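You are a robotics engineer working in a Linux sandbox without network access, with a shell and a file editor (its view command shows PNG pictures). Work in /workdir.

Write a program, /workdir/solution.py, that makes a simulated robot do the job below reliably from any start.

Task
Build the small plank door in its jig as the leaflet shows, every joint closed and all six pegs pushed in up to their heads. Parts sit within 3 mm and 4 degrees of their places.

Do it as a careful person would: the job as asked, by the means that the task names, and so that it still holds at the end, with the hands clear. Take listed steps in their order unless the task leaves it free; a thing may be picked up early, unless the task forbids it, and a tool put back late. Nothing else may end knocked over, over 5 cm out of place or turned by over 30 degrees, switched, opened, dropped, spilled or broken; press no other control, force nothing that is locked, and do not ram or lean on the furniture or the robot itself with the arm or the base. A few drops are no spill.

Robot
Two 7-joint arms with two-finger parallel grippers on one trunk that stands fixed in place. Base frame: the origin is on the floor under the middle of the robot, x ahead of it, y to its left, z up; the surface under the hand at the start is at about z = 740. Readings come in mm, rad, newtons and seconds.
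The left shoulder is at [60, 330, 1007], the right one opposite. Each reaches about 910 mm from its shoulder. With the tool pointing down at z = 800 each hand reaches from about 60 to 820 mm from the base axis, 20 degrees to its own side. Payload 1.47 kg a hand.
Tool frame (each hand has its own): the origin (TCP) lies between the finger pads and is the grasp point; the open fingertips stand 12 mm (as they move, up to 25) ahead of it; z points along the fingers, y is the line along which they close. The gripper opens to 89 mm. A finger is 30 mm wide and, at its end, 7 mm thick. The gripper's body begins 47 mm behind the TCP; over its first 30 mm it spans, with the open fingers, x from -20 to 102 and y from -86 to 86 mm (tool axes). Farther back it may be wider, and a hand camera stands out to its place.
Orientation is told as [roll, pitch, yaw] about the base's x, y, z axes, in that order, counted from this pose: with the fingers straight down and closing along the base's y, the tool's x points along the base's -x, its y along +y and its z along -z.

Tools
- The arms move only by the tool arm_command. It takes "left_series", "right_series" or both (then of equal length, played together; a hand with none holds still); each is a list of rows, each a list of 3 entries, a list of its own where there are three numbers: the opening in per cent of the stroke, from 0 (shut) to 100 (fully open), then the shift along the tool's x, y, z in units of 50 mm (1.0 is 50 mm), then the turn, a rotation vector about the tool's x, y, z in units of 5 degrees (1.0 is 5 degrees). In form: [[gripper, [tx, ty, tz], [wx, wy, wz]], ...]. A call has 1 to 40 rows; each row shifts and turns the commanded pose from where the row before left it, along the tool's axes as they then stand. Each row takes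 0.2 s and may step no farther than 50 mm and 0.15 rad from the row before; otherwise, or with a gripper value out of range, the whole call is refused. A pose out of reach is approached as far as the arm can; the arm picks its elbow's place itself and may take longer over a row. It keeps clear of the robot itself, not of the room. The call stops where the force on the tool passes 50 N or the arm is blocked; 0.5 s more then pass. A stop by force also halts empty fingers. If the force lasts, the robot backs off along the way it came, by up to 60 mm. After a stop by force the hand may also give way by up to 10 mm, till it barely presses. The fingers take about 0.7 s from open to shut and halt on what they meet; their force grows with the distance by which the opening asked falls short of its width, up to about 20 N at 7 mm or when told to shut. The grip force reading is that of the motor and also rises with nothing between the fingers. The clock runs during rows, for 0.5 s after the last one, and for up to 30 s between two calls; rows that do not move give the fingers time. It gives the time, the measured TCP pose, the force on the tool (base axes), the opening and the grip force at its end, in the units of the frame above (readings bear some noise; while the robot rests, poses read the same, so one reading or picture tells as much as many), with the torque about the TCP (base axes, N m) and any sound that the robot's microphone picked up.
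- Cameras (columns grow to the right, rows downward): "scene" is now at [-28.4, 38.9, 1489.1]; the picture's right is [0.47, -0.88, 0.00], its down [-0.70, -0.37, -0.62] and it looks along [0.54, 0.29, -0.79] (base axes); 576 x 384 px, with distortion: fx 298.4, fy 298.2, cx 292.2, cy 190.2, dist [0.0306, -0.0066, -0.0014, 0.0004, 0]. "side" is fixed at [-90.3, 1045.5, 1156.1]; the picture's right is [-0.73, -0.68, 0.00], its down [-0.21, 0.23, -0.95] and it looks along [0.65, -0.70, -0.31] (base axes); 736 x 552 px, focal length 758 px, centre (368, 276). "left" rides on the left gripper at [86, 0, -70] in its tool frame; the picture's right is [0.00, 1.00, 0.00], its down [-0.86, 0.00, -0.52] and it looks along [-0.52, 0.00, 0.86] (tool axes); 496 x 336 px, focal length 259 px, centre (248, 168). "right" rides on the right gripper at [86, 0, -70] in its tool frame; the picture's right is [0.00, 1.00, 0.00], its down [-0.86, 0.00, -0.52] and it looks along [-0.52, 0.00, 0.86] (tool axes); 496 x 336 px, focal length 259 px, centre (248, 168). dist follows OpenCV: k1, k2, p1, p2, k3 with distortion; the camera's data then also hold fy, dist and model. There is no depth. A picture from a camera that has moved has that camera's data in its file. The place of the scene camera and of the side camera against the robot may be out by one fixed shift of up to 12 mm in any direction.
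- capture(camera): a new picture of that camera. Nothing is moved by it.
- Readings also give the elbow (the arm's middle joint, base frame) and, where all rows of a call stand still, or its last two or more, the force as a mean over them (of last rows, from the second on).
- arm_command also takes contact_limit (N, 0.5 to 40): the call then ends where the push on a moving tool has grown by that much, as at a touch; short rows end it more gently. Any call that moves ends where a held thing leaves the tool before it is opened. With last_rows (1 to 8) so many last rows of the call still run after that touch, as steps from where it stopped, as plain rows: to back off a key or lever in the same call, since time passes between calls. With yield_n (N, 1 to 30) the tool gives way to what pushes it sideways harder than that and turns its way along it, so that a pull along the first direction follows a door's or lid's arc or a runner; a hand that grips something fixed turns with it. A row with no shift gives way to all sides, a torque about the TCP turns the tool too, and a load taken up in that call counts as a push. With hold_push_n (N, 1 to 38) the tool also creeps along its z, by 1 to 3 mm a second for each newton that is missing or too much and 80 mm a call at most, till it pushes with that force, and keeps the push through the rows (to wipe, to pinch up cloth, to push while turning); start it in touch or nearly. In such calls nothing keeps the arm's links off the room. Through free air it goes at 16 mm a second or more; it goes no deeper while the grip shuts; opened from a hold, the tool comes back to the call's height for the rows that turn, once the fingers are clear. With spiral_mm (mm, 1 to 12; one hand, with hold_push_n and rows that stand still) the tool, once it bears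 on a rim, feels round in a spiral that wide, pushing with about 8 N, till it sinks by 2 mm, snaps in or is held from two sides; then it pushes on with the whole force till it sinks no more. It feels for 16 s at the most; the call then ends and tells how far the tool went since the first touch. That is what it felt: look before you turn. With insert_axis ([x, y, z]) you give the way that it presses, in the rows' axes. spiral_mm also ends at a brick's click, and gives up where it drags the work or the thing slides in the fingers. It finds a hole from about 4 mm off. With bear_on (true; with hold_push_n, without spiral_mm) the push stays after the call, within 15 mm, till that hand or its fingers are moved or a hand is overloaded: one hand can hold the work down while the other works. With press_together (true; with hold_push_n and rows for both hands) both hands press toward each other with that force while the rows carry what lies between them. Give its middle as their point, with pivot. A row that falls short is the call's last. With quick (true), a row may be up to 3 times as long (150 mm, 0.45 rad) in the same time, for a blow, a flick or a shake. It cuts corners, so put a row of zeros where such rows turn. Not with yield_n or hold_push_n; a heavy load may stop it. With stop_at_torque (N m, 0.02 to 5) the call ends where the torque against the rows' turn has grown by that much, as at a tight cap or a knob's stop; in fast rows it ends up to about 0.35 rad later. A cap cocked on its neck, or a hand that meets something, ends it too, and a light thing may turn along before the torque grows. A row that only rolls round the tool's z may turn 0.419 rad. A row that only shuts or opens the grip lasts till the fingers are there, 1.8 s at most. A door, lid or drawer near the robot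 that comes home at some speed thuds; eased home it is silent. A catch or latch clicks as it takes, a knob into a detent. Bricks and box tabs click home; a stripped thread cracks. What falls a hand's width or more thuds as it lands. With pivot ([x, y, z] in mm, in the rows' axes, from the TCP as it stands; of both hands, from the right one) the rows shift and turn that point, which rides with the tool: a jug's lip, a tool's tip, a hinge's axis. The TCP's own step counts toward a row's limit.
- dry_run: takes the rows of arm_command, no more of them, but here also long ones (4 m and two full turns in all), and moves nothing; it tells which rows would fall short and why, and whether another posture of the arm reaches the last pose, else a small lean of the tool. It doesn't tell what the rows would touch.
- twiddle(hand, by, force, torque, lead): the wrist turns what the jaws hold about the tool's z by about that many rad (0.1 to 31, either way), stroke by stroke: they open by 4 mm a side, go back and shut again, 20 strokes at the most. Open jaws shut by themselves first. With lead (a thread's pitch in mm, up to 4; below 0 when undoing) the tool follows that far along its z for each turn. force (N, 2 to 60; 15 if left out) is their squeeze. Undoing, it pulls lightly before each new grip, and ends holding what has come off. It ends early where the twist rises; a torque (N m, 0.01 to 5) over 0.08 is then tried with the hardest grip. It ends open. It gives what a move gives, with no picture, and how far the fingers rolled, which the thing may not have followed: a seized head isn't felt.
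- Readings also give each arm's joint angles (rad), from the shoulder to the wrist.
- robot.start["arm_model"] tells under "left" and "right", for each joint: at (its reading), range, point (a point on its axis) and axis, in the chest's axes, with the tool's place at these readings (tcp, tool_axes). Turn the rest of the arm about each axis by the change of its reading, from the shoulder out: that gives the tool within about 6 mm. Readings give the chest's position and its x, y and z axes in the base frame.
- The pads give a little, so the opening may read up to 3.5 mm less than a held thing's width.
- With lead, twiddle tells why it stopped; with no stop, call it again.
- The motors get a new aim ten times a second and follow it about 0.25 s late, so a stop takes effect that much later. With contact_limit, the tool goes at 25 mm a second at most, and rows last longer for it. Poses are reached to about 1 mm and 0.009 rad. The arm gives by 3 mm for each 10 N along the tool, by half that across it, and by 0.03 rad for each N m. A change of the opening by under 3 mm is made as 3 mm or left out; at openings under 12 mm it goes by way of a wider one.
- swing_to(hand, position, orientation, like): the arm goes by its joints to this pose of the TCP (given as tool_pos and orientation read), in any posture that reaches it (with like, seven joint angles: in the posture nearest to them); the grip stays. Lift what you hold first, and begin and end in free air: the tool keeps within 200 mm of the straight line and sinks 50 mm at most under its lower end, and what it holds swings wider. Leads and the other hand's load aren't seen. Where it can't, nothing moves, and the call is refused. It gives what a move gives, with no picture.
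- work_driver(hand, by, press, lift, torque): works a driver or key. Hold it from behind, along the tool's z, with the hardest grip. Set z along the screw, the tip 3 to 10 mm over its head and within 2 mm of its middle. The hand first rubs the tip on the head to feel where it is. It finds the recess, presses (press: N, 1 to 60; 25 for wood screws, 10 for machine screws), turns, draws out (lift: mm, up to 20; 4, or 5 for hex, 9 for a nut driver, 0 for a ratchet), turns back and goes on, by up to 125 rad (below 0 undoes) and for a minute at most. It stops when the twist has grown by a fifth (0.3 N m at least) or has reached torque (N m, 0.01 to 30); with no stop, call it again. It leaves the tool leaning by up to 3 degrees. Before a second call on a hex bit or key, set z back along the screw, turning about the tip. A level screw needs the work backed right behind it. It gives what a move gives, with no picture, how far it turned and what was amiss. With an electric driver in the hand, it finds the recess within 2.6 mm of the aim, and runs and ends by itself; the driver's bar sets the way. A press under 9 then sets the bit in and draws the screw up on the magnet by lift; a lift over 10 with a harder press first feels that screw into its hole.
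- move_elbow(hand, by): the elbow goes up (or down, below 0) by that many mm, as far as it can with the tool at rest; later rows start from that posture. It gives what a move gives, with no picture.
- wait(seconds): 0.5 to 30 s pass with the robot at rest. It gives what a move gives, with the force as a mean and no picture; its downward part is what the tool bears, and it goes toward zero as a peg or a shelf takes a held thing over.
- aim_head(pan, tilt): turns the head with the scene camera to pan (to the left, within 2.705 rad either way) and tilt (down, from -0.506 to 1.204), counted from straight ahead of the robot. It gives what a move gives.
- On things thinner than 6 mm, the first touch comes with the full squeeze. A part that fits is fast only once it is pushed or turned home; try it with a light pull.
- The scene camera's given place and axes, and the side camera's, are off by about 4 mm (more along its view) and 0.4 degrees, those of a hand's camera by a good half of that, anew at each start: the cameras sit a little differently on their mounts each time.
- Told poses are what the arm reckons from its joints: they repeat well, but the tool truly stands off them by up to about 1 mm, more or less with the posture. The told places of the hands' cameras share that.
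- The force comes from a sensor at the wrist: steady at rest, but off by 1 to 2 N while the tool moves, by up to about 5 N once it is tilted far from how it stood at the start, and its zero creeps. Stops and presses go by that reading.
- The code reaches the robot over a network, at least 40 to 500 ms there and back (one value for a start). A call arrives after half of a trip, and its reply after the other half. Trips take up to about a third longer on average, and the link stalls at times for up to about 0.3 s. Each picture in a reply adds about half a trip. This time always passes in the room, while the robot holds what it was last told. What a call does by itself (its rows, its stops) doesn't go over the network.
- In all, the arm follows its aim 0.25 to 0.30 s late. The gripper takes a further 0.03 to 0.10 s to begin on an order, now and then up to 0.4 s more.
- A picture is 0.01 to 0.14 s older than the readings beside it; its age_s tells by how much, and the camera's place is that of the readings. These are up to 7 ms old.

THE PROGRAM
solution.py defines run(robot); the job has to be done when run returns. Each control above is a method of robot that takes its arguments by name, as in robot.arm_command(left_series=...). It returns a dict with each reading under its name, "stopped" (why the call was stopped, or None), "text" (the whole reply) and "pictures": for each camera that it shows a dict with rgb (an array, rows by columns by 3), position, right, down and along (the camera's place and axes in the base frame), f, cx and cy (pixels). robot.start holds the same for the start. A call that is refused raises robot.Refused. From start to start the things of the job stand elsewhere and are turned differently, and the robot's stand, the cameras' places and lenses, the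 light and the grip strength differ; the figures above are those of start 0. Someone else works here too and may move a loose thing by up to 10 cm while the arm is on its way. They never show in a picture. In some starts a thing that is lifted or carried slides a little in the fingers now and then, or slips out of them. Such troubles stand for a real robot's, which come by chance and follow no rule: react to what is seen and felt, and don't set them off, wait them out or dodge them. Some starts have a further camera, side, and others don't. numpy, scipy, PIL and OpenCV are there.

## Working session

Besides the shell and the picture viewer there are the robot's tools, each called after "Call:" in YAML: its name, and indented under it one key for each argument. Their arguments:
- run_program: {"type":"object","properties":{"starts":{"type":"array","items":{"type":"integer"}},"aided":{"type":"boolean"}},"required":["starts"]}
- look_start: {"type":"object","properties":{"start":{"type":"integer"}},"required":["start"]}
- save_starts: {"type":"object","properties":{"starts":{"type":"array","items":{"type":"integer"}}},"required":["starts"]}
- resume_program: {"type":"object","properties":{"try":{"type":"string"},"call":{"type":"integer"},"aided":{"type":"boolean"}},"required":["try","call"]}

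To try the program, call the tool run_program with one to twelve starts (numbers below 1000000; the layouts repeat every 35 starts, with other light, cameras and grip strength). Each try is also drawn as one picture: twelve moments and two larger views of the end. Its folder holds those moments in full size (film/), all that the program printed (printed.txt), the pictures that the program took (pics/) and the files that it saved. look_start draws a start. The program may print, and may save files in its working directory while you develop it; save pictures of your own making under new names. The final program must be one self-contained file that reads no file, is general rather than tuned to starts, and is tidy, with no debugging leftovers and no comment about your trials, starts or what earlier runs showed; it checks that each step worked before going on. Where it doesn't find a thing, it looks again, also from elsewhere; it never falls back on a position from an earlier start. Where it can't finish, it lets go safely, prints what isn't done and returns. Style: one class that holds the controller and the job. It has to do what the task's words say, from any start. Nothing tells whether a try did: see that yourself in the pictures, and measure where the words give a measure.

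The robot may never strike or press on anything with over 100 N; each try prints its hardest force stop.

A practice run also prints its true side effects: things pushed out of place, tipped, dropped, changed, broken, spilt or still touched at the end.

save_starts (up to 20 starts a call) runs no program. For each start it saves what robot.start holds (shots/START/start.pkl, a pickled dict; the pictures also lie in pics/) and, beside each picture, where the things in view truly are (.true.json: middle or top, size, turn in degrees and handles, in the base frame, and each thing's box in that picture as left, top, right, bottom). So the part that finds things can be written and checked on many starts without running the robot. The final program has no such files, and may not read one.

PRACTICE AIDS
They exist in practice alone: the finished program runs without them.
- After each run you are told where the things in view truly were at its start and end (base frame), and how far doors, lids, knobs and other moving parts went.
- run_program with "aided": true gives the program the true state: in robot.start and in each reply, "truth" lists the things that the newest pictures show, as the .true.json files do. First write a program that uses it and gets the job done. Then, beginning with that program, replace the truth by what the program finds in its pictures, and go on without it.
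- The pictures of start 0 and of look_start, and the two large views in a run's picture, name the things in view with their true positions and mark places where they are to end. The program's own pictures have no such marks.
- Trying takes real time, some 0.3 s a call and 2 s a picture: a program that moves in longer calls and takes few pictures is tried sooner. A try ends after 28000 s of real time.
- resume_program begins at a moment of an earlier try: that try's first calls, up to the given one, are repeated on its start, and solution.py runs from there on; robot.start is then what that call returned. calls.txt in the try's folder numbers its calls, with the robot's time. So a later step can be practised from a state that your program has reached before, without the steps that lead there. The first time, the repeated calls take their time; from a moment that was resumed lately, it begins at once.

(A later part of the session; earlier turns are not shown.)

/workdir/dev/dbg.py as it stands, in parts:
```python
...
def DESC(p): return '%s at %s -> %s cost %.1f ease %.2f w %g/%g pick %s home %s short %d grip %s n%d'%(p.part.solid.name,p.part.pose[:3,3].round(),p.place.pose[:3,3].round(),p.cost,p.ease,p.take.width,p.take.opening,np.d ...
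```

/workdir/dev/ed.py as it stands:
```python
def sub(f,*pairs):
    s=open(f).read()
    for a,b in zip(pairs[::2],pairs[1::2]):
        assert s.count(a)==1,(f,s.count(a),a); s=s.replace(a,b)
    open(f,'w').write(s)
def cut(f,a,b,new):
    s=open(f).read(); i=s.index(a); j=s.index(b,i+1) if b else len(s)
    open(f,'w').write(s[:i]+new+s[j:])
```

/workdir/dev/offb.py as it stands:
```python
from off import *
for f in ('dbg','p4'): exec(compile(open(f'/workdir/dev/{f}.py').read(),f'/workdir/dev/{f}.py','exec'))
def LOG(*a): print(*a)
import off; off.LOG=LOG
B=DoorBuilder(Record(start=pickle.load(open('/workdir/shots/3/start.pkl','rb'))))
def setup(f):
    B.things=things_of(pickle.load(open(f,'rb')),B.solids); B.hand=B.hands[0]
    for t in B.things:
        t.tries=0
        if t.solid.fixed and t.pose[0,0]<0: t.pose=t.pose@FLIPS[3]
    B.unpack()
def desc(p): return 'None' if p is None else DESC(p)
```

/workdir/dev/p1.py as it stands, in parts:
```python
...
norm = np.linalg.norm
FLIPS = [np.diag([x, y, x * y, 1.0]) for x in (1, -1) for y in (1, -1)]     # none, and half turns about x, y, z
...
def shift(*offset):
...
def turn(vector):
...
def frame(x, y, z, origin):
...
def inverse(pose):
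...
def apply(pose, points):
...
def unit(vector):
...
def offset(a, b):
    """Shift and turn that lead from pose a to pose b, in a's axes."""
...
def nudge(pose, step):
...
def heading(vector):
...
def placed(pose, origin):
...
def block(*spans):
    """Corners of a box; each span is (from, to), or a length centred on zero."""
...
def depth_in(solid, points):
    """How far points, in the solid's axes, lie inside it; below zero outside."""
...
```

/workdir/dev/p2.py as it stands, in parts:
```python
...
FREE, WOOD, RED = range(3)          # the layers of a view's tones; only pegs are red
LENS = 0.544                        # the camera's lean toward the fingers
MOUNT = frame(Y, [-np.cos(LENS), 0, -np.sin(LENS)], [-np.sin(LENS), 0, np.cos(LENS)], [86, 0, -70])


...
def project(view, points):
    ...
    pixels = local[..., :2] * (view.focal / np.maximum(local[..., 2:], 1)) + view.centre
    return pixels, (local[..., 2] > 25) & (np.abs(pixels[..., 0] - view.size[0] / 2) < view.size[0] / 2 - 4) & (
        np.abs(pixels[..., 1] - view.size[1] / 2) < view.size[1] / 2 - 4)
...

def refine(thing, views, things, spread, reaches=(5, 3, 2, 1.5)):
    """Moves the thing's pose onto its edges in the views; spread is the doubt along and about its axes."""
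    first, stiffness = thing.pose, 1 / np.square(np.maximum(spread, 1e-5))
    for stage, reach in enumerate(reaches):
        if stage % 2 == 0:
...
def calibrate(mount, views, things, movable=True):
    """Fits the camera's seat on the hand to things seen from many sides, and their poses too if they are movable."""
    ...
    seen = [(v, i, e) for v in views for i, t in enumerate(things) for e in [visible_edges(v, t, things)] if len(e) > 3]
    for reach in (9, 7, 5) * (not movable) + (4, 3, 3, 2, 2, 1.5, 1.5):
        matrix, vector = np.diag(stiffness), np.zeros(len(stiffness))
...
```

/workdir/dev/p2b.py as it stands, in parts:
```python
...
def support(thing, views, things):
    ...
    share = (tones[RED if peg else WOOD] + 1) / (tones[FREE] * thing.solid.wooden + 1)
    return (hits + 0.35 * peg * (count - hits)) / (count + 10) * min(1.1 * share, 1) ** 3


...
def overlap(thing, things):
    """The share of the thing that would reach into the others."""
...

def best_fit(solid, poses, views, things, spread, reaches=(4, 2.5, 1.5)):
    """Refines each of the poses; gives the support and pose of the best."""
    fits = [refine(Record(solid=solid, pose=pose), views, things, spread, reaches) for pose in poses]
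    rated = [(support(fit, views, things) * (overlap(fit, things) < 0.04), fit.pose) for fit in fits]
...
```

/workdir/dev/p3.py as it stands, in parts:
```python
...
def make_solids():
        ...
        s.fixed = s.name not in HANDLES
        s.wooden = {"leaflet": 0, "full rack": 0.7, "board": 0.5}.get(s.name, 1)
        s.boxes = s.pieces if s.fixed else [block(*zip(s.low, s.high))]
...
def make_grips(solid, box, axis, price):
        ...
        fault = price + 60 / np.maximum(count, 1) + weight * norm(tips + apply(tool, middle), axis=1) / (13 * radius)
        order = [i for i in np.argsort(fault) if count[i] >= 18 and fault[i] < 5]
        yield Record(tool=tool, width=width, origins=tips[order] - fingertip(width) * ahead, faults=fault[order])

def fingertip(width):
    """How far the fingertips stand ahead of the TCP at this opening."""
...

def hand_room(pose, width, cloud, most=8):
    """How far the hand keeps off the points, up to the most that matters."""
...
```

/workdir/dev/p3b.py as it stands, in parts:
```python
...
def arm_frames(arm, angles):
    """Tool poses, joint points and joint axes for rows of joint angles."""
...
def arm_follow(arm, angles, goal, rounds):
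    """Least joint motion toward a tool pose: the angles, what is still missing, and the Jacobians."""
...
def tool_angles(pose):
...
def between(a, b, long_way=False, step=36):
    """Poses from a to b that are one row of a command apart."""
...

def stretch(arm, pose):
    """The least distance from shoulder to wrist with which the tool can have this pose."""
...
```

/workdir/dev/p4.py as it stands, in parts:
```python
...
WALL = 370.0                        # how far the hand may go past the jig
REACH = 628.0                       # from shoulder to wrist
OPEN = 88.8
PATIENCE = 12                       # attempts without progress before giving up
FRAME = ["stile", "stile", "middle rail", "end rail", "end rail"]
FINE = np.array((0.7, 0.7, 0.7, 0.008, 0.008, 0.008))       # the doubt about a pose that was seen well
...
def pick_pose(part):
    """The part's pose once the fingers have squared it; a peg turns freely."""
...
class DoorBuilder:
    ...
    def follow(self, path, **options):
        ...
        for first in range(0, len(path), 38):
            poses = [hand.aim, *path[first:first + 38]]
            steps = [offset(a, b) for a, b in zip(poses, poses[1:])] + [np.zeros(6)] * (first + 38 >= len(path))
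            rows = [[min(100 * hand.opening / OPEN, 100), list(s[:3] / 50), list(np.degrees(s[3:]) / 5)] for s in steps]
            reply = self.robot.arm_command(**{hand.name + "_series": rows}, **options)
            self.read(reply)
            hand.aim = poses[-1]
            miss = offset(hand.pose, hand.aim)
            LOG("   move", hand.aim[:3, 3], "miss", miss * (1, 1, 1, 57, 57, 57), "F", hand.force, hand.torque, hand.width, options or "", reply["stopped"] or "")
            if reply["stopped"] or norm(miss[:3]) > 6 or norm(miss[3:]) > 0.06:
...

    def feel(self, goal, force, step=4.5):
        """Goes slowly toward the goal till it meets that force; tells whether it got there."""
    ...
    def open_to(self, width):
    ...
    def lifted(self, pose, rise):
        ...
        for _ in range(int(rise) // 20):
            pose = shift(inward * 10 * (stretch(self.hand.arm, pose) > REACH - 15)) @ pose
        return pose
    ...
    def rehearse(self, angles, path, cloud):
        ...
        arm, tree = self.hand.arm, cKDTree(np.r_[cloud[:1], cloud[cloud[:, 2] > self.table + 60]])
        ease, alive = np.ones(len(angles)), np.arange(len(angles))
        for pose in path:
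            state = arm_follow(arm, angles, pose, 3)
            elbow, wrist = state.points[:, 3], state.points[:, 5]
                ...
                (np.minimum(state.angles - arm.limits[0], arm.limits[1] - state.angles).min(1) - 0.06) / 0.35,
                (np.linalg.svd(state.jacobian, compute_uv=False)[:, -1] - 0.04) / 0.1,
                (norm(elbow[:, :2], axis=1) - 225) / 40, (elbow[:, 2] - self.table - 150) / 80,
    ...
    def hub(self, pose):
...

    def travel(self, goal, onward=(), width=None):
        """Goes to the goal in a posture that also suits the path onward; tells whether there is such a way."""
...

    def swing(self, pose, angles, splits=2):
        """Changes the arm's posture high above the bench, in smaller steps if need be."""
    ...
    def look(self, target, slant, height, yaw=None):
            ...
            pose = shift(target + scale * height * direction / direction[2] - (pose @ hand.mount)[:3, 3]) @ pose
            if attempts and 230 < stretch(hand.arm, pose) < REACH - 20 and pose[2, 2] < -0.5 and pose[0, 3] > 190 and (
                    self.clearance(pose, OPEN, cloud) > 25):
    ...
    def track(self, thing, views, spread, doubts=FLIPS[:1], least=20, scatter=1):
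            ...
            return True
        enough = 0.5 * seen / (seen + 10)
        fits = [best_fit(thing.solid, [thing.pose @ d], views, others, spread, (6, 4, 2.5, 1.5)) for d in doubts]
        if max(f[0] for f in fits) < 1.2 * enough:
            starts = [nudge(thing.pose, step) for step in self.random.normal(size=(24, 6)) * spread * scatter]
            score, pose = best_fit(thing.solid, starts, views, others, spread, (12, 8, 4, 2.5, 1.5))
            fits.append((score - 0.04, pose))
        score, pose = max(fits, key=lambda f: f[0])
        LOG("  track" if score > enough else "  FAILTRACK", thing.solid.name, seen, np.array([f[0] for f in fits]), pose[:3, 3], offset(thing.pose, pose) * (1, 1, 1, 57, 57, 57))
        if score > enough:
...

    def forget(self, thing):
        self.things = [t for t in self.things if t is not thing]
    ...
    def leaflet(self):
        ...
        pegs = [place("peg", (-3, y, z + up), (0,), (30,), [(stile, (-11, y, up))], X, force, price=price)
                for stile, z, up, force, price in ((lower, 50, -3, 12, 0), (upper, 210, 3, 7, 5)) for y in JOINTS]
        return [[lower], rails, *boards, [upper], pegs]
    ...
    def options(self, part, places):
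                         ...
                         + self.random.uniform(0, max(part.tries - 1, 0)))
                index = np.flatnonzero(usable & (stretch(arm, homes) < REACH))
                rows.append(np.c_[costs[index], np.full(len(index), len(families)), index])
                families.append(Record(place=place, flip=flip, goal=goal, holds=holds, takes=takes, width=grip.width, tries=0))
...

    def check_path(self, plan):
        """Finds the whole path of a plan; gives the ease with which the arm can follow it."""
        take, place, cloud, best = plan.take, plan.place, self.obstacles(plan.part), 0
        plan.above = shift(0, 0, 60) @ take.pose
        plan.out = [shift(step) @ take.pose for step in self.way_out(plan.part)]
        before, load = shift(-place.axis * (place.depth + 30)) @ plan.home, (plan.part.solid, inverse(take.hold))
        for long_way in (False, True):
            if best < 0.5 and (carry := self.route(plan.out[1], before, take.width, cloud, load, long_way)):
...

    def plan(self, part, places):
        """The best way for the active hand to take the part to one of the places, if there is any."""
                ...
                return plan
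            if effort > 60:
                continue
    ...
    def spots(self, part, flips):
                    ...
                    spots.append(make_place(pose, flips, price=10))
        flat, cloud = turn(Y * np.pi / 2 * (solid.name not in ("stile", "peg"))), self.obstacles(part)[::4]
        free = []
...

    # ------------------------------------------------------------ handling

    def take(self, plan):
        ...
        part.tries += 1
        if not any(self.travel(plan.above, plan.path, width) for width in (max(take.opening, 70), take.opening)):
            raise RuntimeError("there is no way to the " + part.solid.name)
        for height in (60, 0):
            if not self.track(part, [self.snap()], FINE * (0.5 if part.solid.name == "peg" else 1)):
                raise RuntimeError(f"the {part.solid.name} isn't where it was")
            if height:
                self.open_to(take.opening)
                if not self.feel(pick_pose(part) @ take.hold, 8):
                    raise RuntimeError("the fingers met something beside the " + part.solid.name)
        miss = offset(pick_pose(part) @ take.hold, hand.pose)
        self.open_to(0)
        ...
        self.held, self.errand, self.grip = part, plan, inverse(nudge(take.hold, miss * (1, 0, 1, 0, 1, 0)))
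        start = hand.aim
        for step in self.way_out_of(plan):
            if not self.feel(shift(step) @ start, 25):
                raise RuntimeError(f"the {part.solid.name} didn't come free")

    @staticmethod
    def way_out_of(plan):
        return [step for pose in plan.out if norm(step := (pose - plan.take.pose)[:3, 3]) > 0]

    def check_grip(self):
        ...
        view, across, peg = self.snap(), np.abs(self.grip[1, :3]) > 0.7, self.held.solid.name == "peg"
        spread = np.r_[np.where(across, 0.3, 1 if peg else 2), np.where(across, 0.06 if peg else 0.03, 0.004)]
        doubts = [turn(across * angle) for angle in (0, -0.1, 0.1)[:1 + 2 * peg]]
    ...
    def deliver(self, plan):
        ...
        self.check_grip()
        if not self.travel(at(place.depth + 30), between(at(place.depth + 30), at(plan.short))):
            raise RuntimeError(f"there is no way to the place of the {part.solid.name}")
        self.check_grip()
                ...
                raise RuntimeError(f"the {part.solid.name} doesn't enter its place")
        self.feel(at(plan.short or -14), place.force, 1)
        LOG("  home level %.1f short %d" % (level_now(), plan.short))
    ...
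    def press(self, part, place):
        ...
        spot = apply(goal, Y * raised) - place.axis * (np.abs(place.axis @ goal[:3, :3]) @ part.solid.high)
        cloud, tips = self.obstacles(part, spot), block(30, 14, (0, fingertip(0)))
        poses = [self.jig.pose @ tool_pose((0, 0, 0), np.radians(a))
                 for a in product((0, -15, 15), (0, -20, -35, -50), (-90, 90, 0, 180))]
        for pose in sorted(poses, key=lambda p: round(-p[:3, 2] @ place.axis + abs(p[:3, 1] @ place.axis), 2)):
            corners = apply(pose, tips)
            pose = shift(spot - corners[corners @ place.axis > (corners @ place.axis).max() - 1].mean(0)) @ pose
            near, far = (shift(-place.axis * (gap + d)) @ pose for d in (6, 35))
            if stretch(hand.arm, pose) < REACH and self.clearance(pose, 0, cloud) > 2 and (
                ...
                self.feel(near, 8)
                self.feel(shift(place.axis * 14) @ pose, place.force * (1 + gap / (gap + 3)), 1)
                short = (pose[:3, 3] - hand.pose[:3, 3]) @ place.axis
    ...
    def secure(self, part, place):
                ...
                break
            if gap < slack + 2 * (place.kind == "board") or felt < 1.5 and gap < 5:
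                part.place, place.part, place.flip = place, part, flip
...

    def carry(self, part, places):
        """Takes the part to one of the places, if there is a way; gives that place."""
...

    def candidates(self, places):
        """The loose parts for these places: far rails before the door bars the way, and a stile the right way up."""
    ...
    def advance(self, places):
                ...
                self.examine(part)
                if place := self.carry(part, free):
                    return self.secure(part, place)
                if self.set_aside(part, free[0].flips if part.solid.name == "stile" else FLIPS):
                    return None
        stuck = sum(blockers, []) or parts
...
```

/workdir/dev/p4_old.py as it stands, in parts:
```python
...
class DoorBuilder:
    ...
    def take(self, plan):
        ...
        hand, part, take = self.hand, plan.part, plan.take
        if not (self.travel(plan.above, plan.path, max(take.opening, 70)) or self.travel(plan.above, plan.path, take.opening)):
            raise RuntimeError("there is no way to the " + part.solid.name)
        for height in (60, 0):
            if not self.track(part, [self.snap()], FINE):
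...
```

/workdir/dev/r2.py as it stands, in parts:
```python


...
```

```bash
cd /workdir/dev; cp p4.py p4_015.py; python3 - <<'E'
from ed import *
# pictures
sub('p2.py','(local[..., 2] > 25)','(local[..., 2] > 12)',
'''def refine(thing, views, things, spread, reaches=(5, 3, 2, 1.5)):
    """Moves the thing's pose onto its edges in the views; spread is the doubt along and about its axes."""
    first, stiffness = thing.pose, 1 / np.square(np.maximum(spread, 1e-5))
''','''def refine(thing, views, things, spread, reaches, expected=None):
    """Moves the thing's pose onto its edges in the views; spread is the doubt along and about its axes."""
    first, stiffness = thing.pose if expected is None else expected, 1 / np.square(np.maximum(spread, 1e-5))
''','for reach in (9, 7, 5) * (not movable) + (4, 3, 3, 2, 2, 1.5, 1.5):','for reach in np.r_[np.geomspace(24, 3, 20), np.geomspace(16, 1.5, 20)]:')
sub('p2b.py','''    return (hits + 0.35 * peg * (count - hits)) / (count + 10) * min(1.1 * share, 1) ** 3
''','''    return (hits + 0.35 * peg * (count - hits)) / (count + 10) * min(1.1 * share, 1) ** min(len(views) - 1 + 2 * peg, 3)
''','''def best_fit(solid, poses, views, things, spread, reaches=(4, 2.5, 1.5)):''','''def best_fit(solid, poses, views, things, spread, reaches=(4, 2.5, 1.5), expected=None):''',
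'views, things, spread, reaches) for pose in poses]','views, things, spread, reaches, expected) for pose in poses]')
sub('p3.py','"board": 0.5}','"board": 0.3}','''        order = [i for i in''','''        fault += np.maximum(depth_in(solid, tips + apply(tool, MOUNT[:3, 3] - fingertip(width) * Z)) + 40, 0) / 15
        order = [i for i in''')
sub('p2.py','''LENS = 0.544                        # the camera's lean toward the fingers
MOUNT = frame(Y, [-np.cos(LENS), 0, -np.sin(LENS)], [-np.sin(LENS), 0, np.cos(LENS)], [86, 0, -70])
''','')
sub('p3.py','''def fingertip(width):''','''# ---------------------------------------------------------------- the hand

LENS = 0.544                        # the camera's lean toward the fingers
MOUNT = frame(Y, [-np.cos(LENS), 0, -np.sin(LENS)], [-np.sin(LENS), 0, np.cos(LENS)], [86, 0, -70])


def fingertip(width):''','''def hand_room(''','''def touching(pose, width, direction, spot):
    """The pose shifted so that the fingertips, coming in that direction, just touch the spot."""
    corners = apply(pose, block(30, width + 14, (0, fingertip(width))))
    ahead = corners @ direction
    return shift(spot - corners[ahead > ahead.max() - 1].mean(0)) @ pose


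def hand_room(''')
sub('p3b.py','''def stretch(''','''def make_rows(poses, opening):
    """The rows of a command that lead along the poses."""
    steps = [offset(a, b) for a, b in zip(poses, poses[1:])]
    return [[min(100 * opening / OPEN, 100), list(s[:3] / 50), list(np.degrees(s[3:]) / 5)] for s in steps]


def stretch(''')
sub('p3.py','LENS = 0.544 ','OPEN = 88.8\nLENS = 0.544 ')
sub('p4.py','OPEN = 88.8\n','OVERSHOOT = 21.0                    # pushes aim this far past their goal, as the door leans back in the jig\n','REACH = 628.0','REACH = 640.0',
'''            poses = [hand.aim, *path[first:first + 38]]
            steps = [offset(a, b) for a, b in zip(poses, poses[1:])] + [np.zeros(6)] * (first + 38 >= len(path))
            rows = [[min(100 * hand.opening / OPEN, 100), list(s[:3] / 50), list(np.degrees(s[3:]) / 5)] for s in steps]
            reply = self.robot.arm_command(**{hand.name + "_series": rows}, **options)
''','''            poses = [hand.aim, *path[first:first + 38]] + path[-1:] * (first + 38 >= len(path))
            reply = self.robot.arm_command(**{hand.name + "_series": make_rows(poses, hand.opening)}, **options)
''','hand.width, options or "", reply["stopped"] or "")','hand.width, options or "", (reply["stopped"] or "")[:60], hand.angles)',
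'''    def feel(self''','''    def in_reach(self, path):
        """Asks the robot whether the arm can follow the poses from where it stands."""
        poses = [self.hand.aim, *path[::-(len(path) // 40 + 1)][::-1]]
        reply = self.robot.dry_run(**{self.hand.name + "_series": make_rows(poses, self.hand.opening)})
        if "short" in reply["text"]: LOG("  DRY", len(poses), reply["text"][20:], path[-1][:3, 3], self.hand.angles)
        return "short" not in reply["text"]

    def feel(self''','REACH - 15','REACH - 25','REACH - 20','REACH - 30',
'''compute_uv=False)[:, -1] - 0.04) / 0.1,''','''compute_uv=False)[:, -1] - 0.022) / 0.12,
                (norm(forearm[:, :, None, :2] - posts, axis=3).min((0, 2)) - 175) / 40,''',
'''        ease, alive = np.ones(len(angles)), np.arange(len(angles))
''','''        ease, alive = np.ones(len(angles)), np.arange(len(angles))
        posts = [(0, 0), arm.points[0, :2] * (1, -1)]       # the trunk and the other shoulder
''','''        if not any(self.travel(plan.above, plan.path, width) for width in (max(take.opening, 70), take.opening)):
''','''        if not (self.travel(plan.above, plan.path, max(take.opening, 70))
                or self.travel(plan.above, plan.path[:6], take.opening)):
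''','at(plan.short or -14)','at(plan.short or -OVERSHOOT)','shift(place.axis * 14)','shift(place.axis * OVERSHOOT)',
'''        cloud, tips = self.obstacles(part, spot), block(30, 14, (0, fingertip(0)))
''','''        cloud = self.obstacles(part, spot)
''','''            corners = apply(pose, tips)
            pose = shift(spot - corners[corners @ place.axis > (corners @ place.axis).max() - 1].mean(0)) @ pose
''','''            pose = touching(pose, 0, place.axis, spot)
''','or felt < 1.5 and gap < 5:','or abs(felt) < 1.5 and gap < 5 and place.kind != "peg":',
'(upper, 210, 3, 7, 5)','(upper, 210, 3, 6, 5)',
'np.where(across, 0.3, 1 if peg else 2), np.where(across, 0.06 if peg else 0.03, 0.004)]','np.where(across, 0.5, 1 if peg else 2), np.where(across, 0.06 if peg else 0.03, 0.008)]')
cut('p4.py','    def travel(','    def swing(','''    def ways(self, goal, onward, width):
        """Paths to the goal that also suit the path onward; before it offers the later ones, the arm swings."""
        hand, cloud, load, awkward = self.hand, self.obstacles(), self.load(), []
        for long_way in (False, True):
            if path := self.route(hand.aim, goal, max(width, hand.width), cloud, load, long_way):
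                ease = self.rehearse(hand.angles[None], [*path, *onward], cloud)[0]
                if ease > (0 if load else 0.7 if onward else 0.3):
                    yield path
                elif ease > 0:
                    awkward.append((ease, path))
        way, postures = self.postures(goal, onward, width, cloud, load)
        yield from (path for ease, path in awkward if all(ease > other - 0.1 for other, _ in postures))
        yield from (way for _, angles in postures[:9:3] if self.swing(self.hub(goal), angles))

    def travel(self, goal, onward=(), width=None):
        """Goes to the goal, with empty fingers at that opening; tells whether there is a way."""
        hand = self.hand
        width = hand.width if self.held or width is None else width
        for way in self.ways(goal, onward, width):
            if self.in_reach([*way, *onward]):
                hand.opening = hand.opening if self.held else width
                if not self.follow(way):
                    raise RuntimeError("the arm didn't get to its goal")
                return True
        return False

''')
sub('p4.py','''        enough = 0.5 * seen / (seen + 10)
''','''        full = seen / (seen + 10)
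''','''        if max(f[0] for f in fits) < 1.2 * enough:
''','''        if max(f[0] for f in fits) < 0.6 * full:
''','''views, others, spread, (12, 8, 4, 2.5, 1.5))
            fits.append((score - 0.04, pose))
        score, pose = max(fits, key=lambda f: f[0])
''','''views, others, spread * scatter, (12, 8, 4, 2.5, 1.5), thing.pose)
            fits.append((score - 0.07, pose))
        score, pose = max(fits, key=lambda f: f[0])
        enough = full * (0.5 if len(views) > 1 else 0.35 if thing is self.held else 0.45)
''')
cut('p4.py','''        flat, cloud = turn(Y * np.pi / 2 *''','''    # ------------------------------------------------------------ handling''','''        flat = turn(Y * np.pi / 2 * (solid.name not in ("stile", "peg")))
        for price, base in self.clearings(part, flat)[:30:3]:
            spots.append(make_place(resting(base, flat), flips, price=price))
            if solid.name == "stile":
                spots.append(make_place(resting(base, turn(Y * 0.6)), FLIPS, price=price + 18))
        return [s for s in spots if overlap(Record(solid=solid, pose=s.pose), others) < 0.01]

    def clearings(self, part, spin):
        """Prices and frames on the bench where the part, turned so in that frame, has room; the handiest first."""
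        solid, cloud, found = part.solid, self.obstacles(part)[::4] * (X + Y) + Z * self.table, []
        for x, y, yaw in product(range(-190, 170, 50), range(-160, 560, 50), np.radians(np.arange(-90, 91, 30))):
            base = shift(apply(self.jig.pose, (x, y, 0))) @ turn(Z * yaw)
            room = -depth_in(solid, apply(inverse(base @ spin), cloud)).max()
            if room > 20 and apply(base @ spin, solid.cloud)[:, 0].min() > self.jig.pose[0, 3] - 235:
                out = (base[:3, 3] - self.hands[0].arm.points[0]) * (X + Y)
                askew = (1 - abs(unit(out) @ (base @ spin)[:3, np.argmax(solid.high)])) * ("rail" in solid.name)
                far = norm(base[:3, 3] - self.hand.arm.points[0]) > 740
                found.append((abs(norm(out) - 500) / 100 + 40 / min(room, 60) + askew + 3 * far, base))
        return sorted(found, key=lambda f: f[0])

    def leads_on(self, part, pose, places):
        """Whether the left hand could take the part from that pose to one of the places; true if none are given."""
        before, part.pose, self.hand = (part.pose, self.hand), pose, self.hands[0]
        possible = not places or self.plan(part, places, 12)
        part.pose, self.hand = before
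        return bool(possible)

    def detour(self, part, places):
        """The best plan for the active hand to put the part down where it can go on to one of the places."""
        spots = self.spots(part, places[0].flips if places and part.solid.name == "stile" else FLIPS)
        for _ in range(8):
            plan = self.plan(part, spots, 20)
            if not plan or part.solid.name == "stile" or self.leads_on(part, plan.place.pose @ plan.flip, places):
                return plan
            plan.place.flips = [f for f in plan.place.flips if f is not plan.flip and part.solid.name == "end rail"]
        return None

    def slides(self, part):
        """Ways to slide the part to a clearing, first lengthwise and then across, as its poses at their corners."""
        spin, length = placed(part.pose, np.zeros(3)), unit(part.pose[:3, np.argmax(part.solid.high)] * (X + Y))
        cloud = self.obstacles(part)
        tree, rim = cKDTree(cloud[cloud[:, 2] < part.pose[2, 3] + 20, :2]), part.solid.edges[::3, :3]

        def room(pose):
            return np.minimum(tree.query(apply(pose, rim)[:, :2])[0] / 9, 1).mean()

        ends = [(price + abs(heading(base[:, 0])), base @ shift(Z * (part.pose[2, 3] - self.table)) @ spin)
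                for price, base in self.clearings(part, spin)]
        ways = [(price + (abs(run) + norm((end - part.pose)[:3, 3] - run * length)) / 80, run, end)
                for price, end in ends for run in range(-240, 241, 60) if norm((end - part.pose)[:3, 3]) > 25]
        used = set()
        for _, run, end in sorted(ways, key=lambda way: way[0])[:600]:
            corners = [part.pose, shift(run * length) @ part.pose, end]
            if id(end) not in used and all(room(nudge(a, offset(a, b) * share)) > room(part.pose) - 0.01
                                           for a, b in zip(corners, corners[1:]) for share in np.linspace(0.1, 1, 10)):
                used.add(id(end))
                yield corners

    def plan_drag(self, part, places):
        """The opening and the corners of the hand's path for sliding a part with the fingertips on its top."""
        length, cloud = part.pose[:3, np.argmax(part.solid.high)], self.obstacles(part)
        down, skin = unit(length * length[2] - Z), apply(part.pose, part.solid.skin[:, :3])
        top, width = skin[skin @ down < (skin @ down).min() + 1].mean(0), np.clip(part.solid.high.max() - 45, 0, 50)
        tools = [touching(frame(np.cross(y, down), y, down, top) @ turn(Y * tilt), width, down, top)
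                 for tilt in (0, 0.3, -0.3, 0.6, -0.6, 0.85, -0.85) for y in (length, -length)]
        for corners in islice(self.slides(part), 12):
            if self.leads_on(part, corners[-1], places):
                for tool in tools:
                    stops = [shift(0, 0, 50) @ tool] + [pose @ inverse(part.pose) @ tool for pose in corners]
                    path = [pose for a, b in zip(stops, [*stops[1:], shift(0, 0, 50) @ stops[-1]]) for pose in between(a, b)]
                    if all(stretch(self.hand.arm, p) < REACH - 10 and self.clearance(p, width, cloud) > 6 for p in path) and (
                            self.postures(stops[0], path, width, cloud)[1]):
                        return Record(width=width, stops=stops, path=path, end=corners[-1])
        return None

''')
cut('p4.py','    def carry(','    def candidates(','''    def carry(self, plan):
        LOG("PLAN", DESC(plan))
        self.take(plan)
        self.deliver(plan)

    def drag(self, part, plan):
        """Slides a part over the bench with two fingertips pressed on its top."""
        hand, part.tries = self.hand, part.tries + 1
        LOG("PUSH", part.solid.name, part.pose[:3, 3], [s[:3, 3] for s in plan.stops], np.degrees(tool_angles(plan.stops[0])), np.degrees(tool_angles(plan.stops[-1])))
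        if not self.travel(plan.stops[0], plan.path, plan.width):
            raise RuntimeError("there is no way to the " + part.solid.name)
        self.confirm(part)
        if not self.feel(shift(0, 0, 6) @ plan.stops[1], 5) or self.feel(shift(0, 0, -7) @ plan.stops[1], 4, 1):
            raise RuntimeError("the fingers didn't land on the " + part.solid.name)
        for stop in plan.stops[2:]:
            self.follow([hand.aim] * 3 + between(hand.aim, stop, step=9), hold_push_n=4)
        part.pose = plan.end
        self.follow(between(hand.aim, shift(0, 0, 50) @ hand.aim))

    def set_aside(self, part, places=()):
        """Moves a part to a handier spot on its way to the places, by any means; tells whether there is one."""
        left, right = self.hands
        for hand, planner in ((left, self.detour), (left, self.plan_drag), (right, self.detour), (right, self.plan_drag)):
            self.hand = hand
            plan, self.hand = planner(part, places), left
            if plan and hand is right:
                self.switch_to(right)
                if right.mount is MOUNT:
                    views = self.circle(self.all_of("rack")[0].pose[:3, 3] - 60 * X, 300)
                    right.mount = calibrate(right.mount, views, [t for t in self.things if t.solid.wooden], False)
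                    LOG("right mount", offset(MOUNT, right.mount) * (1, 1, 1, 1e3, 1e3, 1e3))
                self.examine(part)
                if not (plan := planner(part, places)):
                    raise RuntimeError("the right hand can't take the " + part.solid.name)
            if plan:
                self.carry(plan) if planner == self.detour else self.drag(part, plan)
                return True
        return False

''')
sub('p4.py','''                if place := self.carry(part, free):
                    return self.secure(part, place)
                if self.set_aside(part, free[0].flips if part.solid.name == "stile" else FLIPS):
''','''                if plan := self.plan(part, free):
                    self.carry(plan)
                    return self.secure(part, plan.place)
                LOG("PLAN none", part.solid.name, part.pose[:3, 3])
                if self.set_aside(part, free):
''','def plan(self, part, places):','def plan(self, part, places, most_effort=40):','if effort > 60:','if effort > most_effort:',
'''                index = np.flatnonzero(usable & (stretch(arm, homes) < REACH))
''','''                entries = shift(-place.axis * (place.depth + 6)) @ homes
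                index = np.flatnonzero(usable & (np.maximum(stretch(arm, homes), stretch(arm, entries)) < REACH))
''','''        before, load = shift(-place.axis * (place.depth + 30)) @ plan.home, (plan.part.solid, inverse(take.hold))
''','''        before, load = self.approach(plan.home, place), (plan.part.solid, inverse(take.hold))
''','''    def check_path(''','''    def approach(self, home, place):
        """Where the hand stops on its way to a place."""
        entry = shift(-place.axis * (place.depth + 6)) @ home
        return self.lifted(entry, 24) if place.axis[2] < -0.5 else shift(-24 * place.axis) @ entry

    def check_path(''','''        if not self.travel(at(place.depth + 30), between(at(place.depth + 30), at(plan.short))):
''','''        if not self.travel(self.approach(at(0), place), between(at(place.depth + 6), at(plan.short))):
''')
E
python3 sh2.py 3 1 016_start14:0 016_start14:1 016_start24:2; python3 - <<'E'
import os; os.chdir('/workdir/dev')
from offb import *
arm=B.hands[0].arm
for a in ([-0.23,0.75,0.48,0.87,-0.32,1.58,-1.44],[-0.19,0.82,0.46,0.73,-0.34,1.64,-1.45],[-0.15,0.88,0.45,0.63,-0.34,1.68,-1.46],[-0.11,0.95,0.43,0.49,-0.35,1.74,-1.48]):
    a=np.array([a]); p=arm_frames(arm,a)[0][0]; print(stretch(arm,p),'%.3f'%np.linalg.svd(arm_follow(arm,a,p,0).jacobian,compute_uv=False)[0,-1])
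E
```

```text
630.4298625766103 0.123
639.5025556648377 0.089
644.1235329047491 0.063
647.8643764063866 0.026
```

View /workdir/view/a.png

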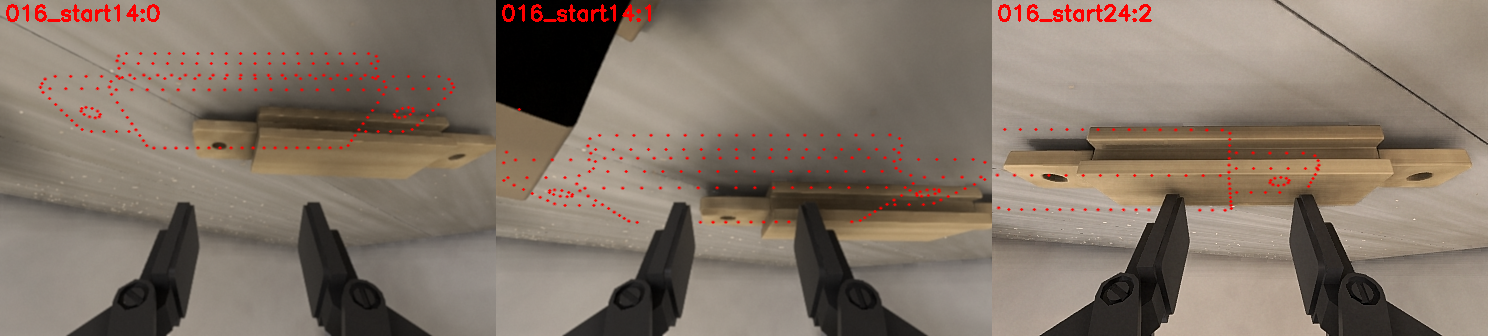

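```bash
cd /workdir/dev; python3 - <<'E'
from ed import *
sub('p4.py','''        for height in (60, 0):
            if not self.track(part, [self.snap()], FINE * (0.5 if part.solid.name == "peg" else 1)):
                raise RuntimeError(f"the {part.solid.name} isn't where it was")
            if height:
                self.open_to(take.opening)
                if not self.feel(pick_pose(part) @ take.hold, 8):
                    raise RuntimeError("the fingers met something beside the " + part.solid.name)
''','''        self.confirm(part)
        self.open_to(take.opening)
        if not self.feel(pick_pose(part) @ take.hold, 8):
            raise RuntimeError("the fingers met something beside the " + part.solid.name)
        self.confirm(part)
''','''    def forget(self''','''    def confirm(self, part):
        """Makes sure that the part under the hand is still there."""
        if not self.track(part, [self.snap()], FINE * (0.5 if part.solid.name == "peg" else 1)):
            raise RuntimeError(f"the {part.solid.name} isn't where it was")

    def forget(self''','''        start = hand.aim
        for step in self.way_out_of(plan):
            if not self.feel(shift(step) @ start, 25):
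                raise RuntimeError(f"the {part.solid.name} didn't come free")

    @staticmethod
    def way_out_of(plan):
        return [step for pose in plan.out if norm(step := (pose - plan.take.pose)[:3, 3]) > 0]
''','''        if not all(self.feel(goal, 25) for goal in [shift(step) @ hand.aim for step in plan.steps if step.any()]):
            raise RuntimeError(f"the {part.solid.name} didn't come free")
''','''        plan.above = shift(0, 0, 60) @ take.pose
        plan.out = [shift(step) @ take.pose for step in self.way_out(plan.part)]
''','''        plan.above, plan.steps = shift(0, 0, 60) @ take.pose, self.way_out(plan.part)
        plan.out = [shift(step) @ take.pose for step in plan.steps]
''')
E
cat > t8.py <<'E'
from offb import *
def LOG(*a): pass
T=[time.time()]
def dt(): d=time.time()-T[0]; T[0]=time.time(); return d
def carry(p):
    short=p.place.kind and p.part.solid.name in('peg','board','stile')
    print(('%s%.2f/%d(%.0fs)'%(p.part.solid.name[0],p.ease,p.short,dt())) if short else '\n  '+('' if p.place.kind else 'ASIDE '+B.hand.name+' ')+' '.join(DESC(p).split())+' (%.0fs)'%dt(),end=' ',flush=True)
    p.part.pose=p.place.pose@p.flip; p.part.tries+=1; p.place.f=p.flip
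def drag(part,p):
    print('\n  DRAG',B.hand.name,part.solid.name,[s[:2,3].round() for s in p.stops[1:]],np.degrees(tool_angles(p.stops[0])).round(),np.degrees(tool_angles(p.stops[-1])).round(),'(%.0fs)'%dt(),end=' ',flush=True); part.pose=p.end; part.tries+=1
def secure(part,place): part.place,place.part,place.flip=place,part,place.f
def switch(h): B.hand=h
B.carry,B.drag,B.secure,B.switch_to=carry,drag,secure,switch; B.examine=B.search=lambda x:None; B.hands[1].mount=MOUNT.copy()
def play(last=None):
    for n in range(24):
        B.hand=B.hands[0]
        if not (places:=B.open_places()) or places[0].kind==last: break
        try: B.advance(places)
        except RuntimeError as e: print('\n  FAIL',e,'(%.0fs)'%dt(),[t.pose[:3,3] for t in B.candidates(places)]); break
if __name__=='__main__':
  for s in sys.argv[1:]:
    setup(sorted(glob.glob(f'../runs/*_start{s.rstrip("r")}/things.pkl'))[-1]); print('\n==',s,B.jig.pose[:2,3].round(),end=' ')
    play('board' if s[-1]=='r' else None)
E
(timeout 560 python3 t8.py 0r 3 14r > /tmp/a.txt 2>&1 &) ; timeout 560 python3 t8.py 21r 20r 19r 4r 8 > /tmp/b.txt 2>&1; while pgrep -f t8.py >/dev/null; do sleep 2; done; cat /tmp/a.txt /tmp/b.txt
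```

```text
== 0r [522. 340.] s1.00/0(0s) 
  middle rail at [676. 634. 751.] -> [522. 340. 870.] cost 0.8 ease 0.59 w 50/64 pick [ 30. -26. -129.] home [ 0. -50. 0.] short 0 grip [-20. -0. 15.] n52 (8s) 
  end rail at [650. 402. 751.] -> [522. 505. 870.] cost -0.0 ease 0.59 w 40/47 pick [ -10. 3. -109.] home [ 0. -80. -180.] short 0 grip [-18. -0. 4.] n37 (2s) PLAN none end rail [590.86 338.75 751.04]

  DRAG left end rail [array([583., 339.]), array([583., 339.]), array([624., 330.])] [  1.  17. 178.] [  1.  17. 178.] (20s) 
  end rail at [632. 330. 751.] -> [522. 175. 870.] cost 0.3 ease 0.37 w 40/54 pick [20. -1. 88.] home [ 0. -70. -180.] short 0 grip [-20. -0. -2.] n41 (3s) 
== 3 [722. 240.] s1.00/0(0s) 
  end rail at [826. 413. 754.] -> [722. 405. 870.] cost -0.1 ease 0.68 w 40/54 pick [-10. -13. -39.] home [ 0. -70. -180.] short 0 grip [-17. -0. 18.] n40 (1s) 
  end rail at [666. 688. 751.] -> [722. 75. 870.] cost 0.2 ease 0.40 w 40/54 pick [ -6. 8. -144.] home [ 0. -80. -180.] short 0 grip [-18. -0. -36.] n34 (2s) 
  middle rail at [473. 628. 751.] -> [722. 240. 870.] cost -0.0 ease 0.47 w 50/64 pick [-10. 0. -92.] home [ 0. -80. -180.] short 0 grip [-16. -0. 4.] n32 (4s) b0.56/56(2s) PLAN none board [702.04 -80.02 780.24]

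  ASIDE left board at [702. -80. 780.] -> [662. -80. 780.] cost -18.4 ease 0.42 w 8/22 pick [-20. -0. 90.] home [-20. -0. 90.] short 0 grip [-0. 19. 23.] n14 (3s) b0.62/80(1s) PLAN none board [742.04 -79.86 780.28]

  ASIDE right board at [742. -80. 780.] -> [662. -80. 780.] cost -18.5 ease 0.33 w 8/22 pick [10. -0. 90.] home [-10. -0. -90.] short 0 grip [-0. 4. 24.] n41 (12s) b0.74/4(0s) PLAN none board [782.04 -79.7  780.31]

  FAIL no part can be taken (7s) [array([782.04, -79.7 , 780.31])]

== 14r [672. 241.] s1.00/0(0s) PLAN none middle rail [788.86 647.12 751.02]

  DRAG left middle rail [array([788., 647.]), array([788., 647.]), array([581., 780.])] [  24.  -25. -136.] [  33.  -10. -106.] (5s) 
  end rail at [597. 161. 751.] -> [672. 76. 870.] cost 0.4 ease 0.91 w 40/54 pick [ 0. -1. 84.] home [ 0. -90. -180.] short 0 grip [-30. -0. 0.] n36 (2s) 
  middle rail at [581. 781. 751.] -> [672. 241. 870.] cost -0.1 ease 0.54 w 50/64 pick [ -3. -10. -16.] home [ 0. -80. -180.] short 0 grip [-16. -0. 4.] n42 (3s) 
  end rail at [492. 630. 751.] -> [671. 406. 870.] cost -0.2 ease 0.84 w 40/47 pick [ 7. -7. 43.] home [ 0. -80. -180.] short 0 grip [-18. -0. -16.] n39 (2s) 
== 21r [622. 239.] s1.00/0(0s) PLAN none end rail [753.86 580.89 751.19]

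  DRAG left end rail [array([764., 583.]), array([764., 583.]), array([635., 689.])] [   4.  -17. -167.] [  17.   -5. -107.] (3s) 
  middle rail at [723. 273. 751.] -> [622. 239. 870.] cost 0.4 ease 0.36 w 50/57 pick [ 9. -5. 64.] home [ -0. -80. 180.] short 0 grip [-16. 0. 4.] n37 (3s) 
  end rail at [632. 679. 751.] -> [622. 74. 870.] cost -0.2 ease 0.59 w 40/54 pick [ 2. -0. 163.] home [ -0. -90. 180.] short 0 grip [-18. 0. -10.] n41 (1s) 
  end rail at [533. 343. 751.] -> [622. 404. 870.] cost 0.3 ease 0.53 w 40/47 pick [20. 3. 97.] home [ -0. -70. 180.] short 0 grip [-20. 0. -32.] n37 (3s) 
== 20r [672. 240.] s1.00/0(0s) 
  middle rail at [785. 497. 751.] -> [672. 240. 870.] cost 0.6 ease 0.52 w 50/64 pick [30. -2. 88.] home [ 0. -60. -180.] short 0 grip [-20. -0. 41.] n35 (0s) 
  end rail at [539. 468. 788.] -> [672. 75. 870.] cost -0.0 ease 0.91 w 40/54 pick [ 30. 13. -160.] home [ 0. -90. -180.] short 0 grip [-24. -0. -10.] n33 (1s) 
  end rail at [527. 649. 751.] -> [672. 405. 870.] cost -0.1 ease 0.60 w 40/54 pick [ -8. -6. -46.] home [ 0. -80. -180.] short 0 grip [-18. -0. 4.] n39 (1s) 
== 19r [672. 240.] s1.00/0(0s) 
  middle rail at [852. 532. 816.] -> [672. 240. 870.] cost 0.0 ease 0.50 w 50/64 pick [ -9. -28. 165.] home [ 0. -70. -180.] short 0 grip [-15. -0. -2.] n23 (1s) 
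  end rail at [767. 442. 751.] -> [672. 75. 870.] cost -0.2 ease 0.55 w 40/54 pick [-0. -2. 87.] home [ 0. -90. -180.] short 0 grip [-18. -0. -10.] n44 (1s) 
  end rail at [438. 536. 751.] -> [672. 405. 870.] cost -0.1 ease 0.59 w 40/54 pick [10. -3. 63.] home [ 0. -80. -180.] short 0 grip [-18. -0. 4.] n37 (2s) 
== 4r [672. 340.] s1.00/0(0s) 
  middle rail at [809. 443. 776.] -> [672. 340. 870.] cost 0.3 ease 0.34 w 50/64 pick [ -17. -9. -162.] home [ -0. -80. 180.] short 0 grip [-13. 0. -16.] n27 (2s) 
  end rail at [609. 803. 751.] -> [672. 505. 870.] cost -0.2 ease 0.59 w 40/54 pick [ 4. -9. 21.] home [ -0. -80. 180.] short 0 grip [-18. 0. 4.] n48 (3s) 
  FAIL no part can be taken (0s) []

== 8 [522. 239.] s0.45/0(3s) 
  end rail at [671. 237. 752.] -> [522. 74. 870.] cost -0.3 ease 1.00 w 40/54 pick [ 0. -1. 103.] home [ -0. -90. 180.] short 0 grip [-15. 0. -20.] n34 (0s) 
  middle rail at [621. 118. 754.] -> [522. 239. 870.] cost 1.6 ease 0.03 w 50/64 pick [-13. -10. -53.] home [ -0. -70. 180.] short 0 grip [-15. 0. -12.] n41 (12s) 
  end rail at [378. 649. 751.] -> [522. 404. 870.] cost -0.0 ease 0.70 w 40/54 pick [-13. 59. 12.] home [ 0. 30. 180.] short 0 grip [18. -0. 21.] n44 (4s) b1.00/20(5s) b1.00/20(3s) b1.00/0(0s) b1.00/0(0s) s1.00/0(0s) p0.76/0(2s) p0.60/0(2s) p0.19/0(4s) p0.36/0(1s) PLAN none peg [369.79 539.55 767.37]

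  ASIDE left peg at [370. 540. 767.] -> [432. 679. 746.] cost 2.0 ease 1.00 w 12/26 pick [ -0. 2. -180.] home [ 0. -0. -120.] short 0 grip [-14. -24. 22.] n22 (25s) p0.14/0(2s) p0.92/0(0s) 
```

```bash
cd /workdir; ls; ls dev; cat dev/build.sh; cat dev/conf.json; wc -l dev/p*.py dev/dbg.py dev/r2.py; ls runs | tail -20
```

```text
dev
dump.py
mont.py
pics
runs
shots
solution.py
start0
view
base0.py
build.sh
c1.py
c2.py
conf.json
dbg.py
e1.py
e2.py
e3.py
ed.py
fitdims.py
lg.sh
meas.py
meas2.py
off.py
offb.py
p1.py
p2.py
p2b.py
p3.py
p3b.py
p4.py
p4_015.py
p4_old.py
r1.py
r2.py
r3.py
sh2.py
show.py
sm.py
t1.py
t10.py
t11.py
t12.py
t13.py
t14.py
t15.py
t2.py
t3.py
t4.py
t5.py
t6.py
t7.py
t8.py
t9.py
cd /workdir/dev; cat p1.py p3.py p3b.py p2.py p2b.py dbg.py p4.py ${1:-r2.py} > ../solution.py; python3 -c "import sys; sys.path.insert(0,'..'); import solution"
{"limit": 200, "text": 1}
   163 dev/p1.py
   142 dev/p2.py
   209 dev/p2b.py
   143 dev/p3.py
    83 dev/p3b.py
   938 dev/p4.py
   847 dev/p4_015.py
   646 dev/p4_old.py
    52 dev/dbg.py
     8 dev/r2.py
  3231 total
010_start8
011_start28
011_start5
012_start28
012_start5
013_start5
014_start5
015_start12
015_start14
015_start16
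015_start2
015_start20
015_start24
015_start26
015_start27
015_start6
015_start9
016_start14
016_start20
016_start24
```

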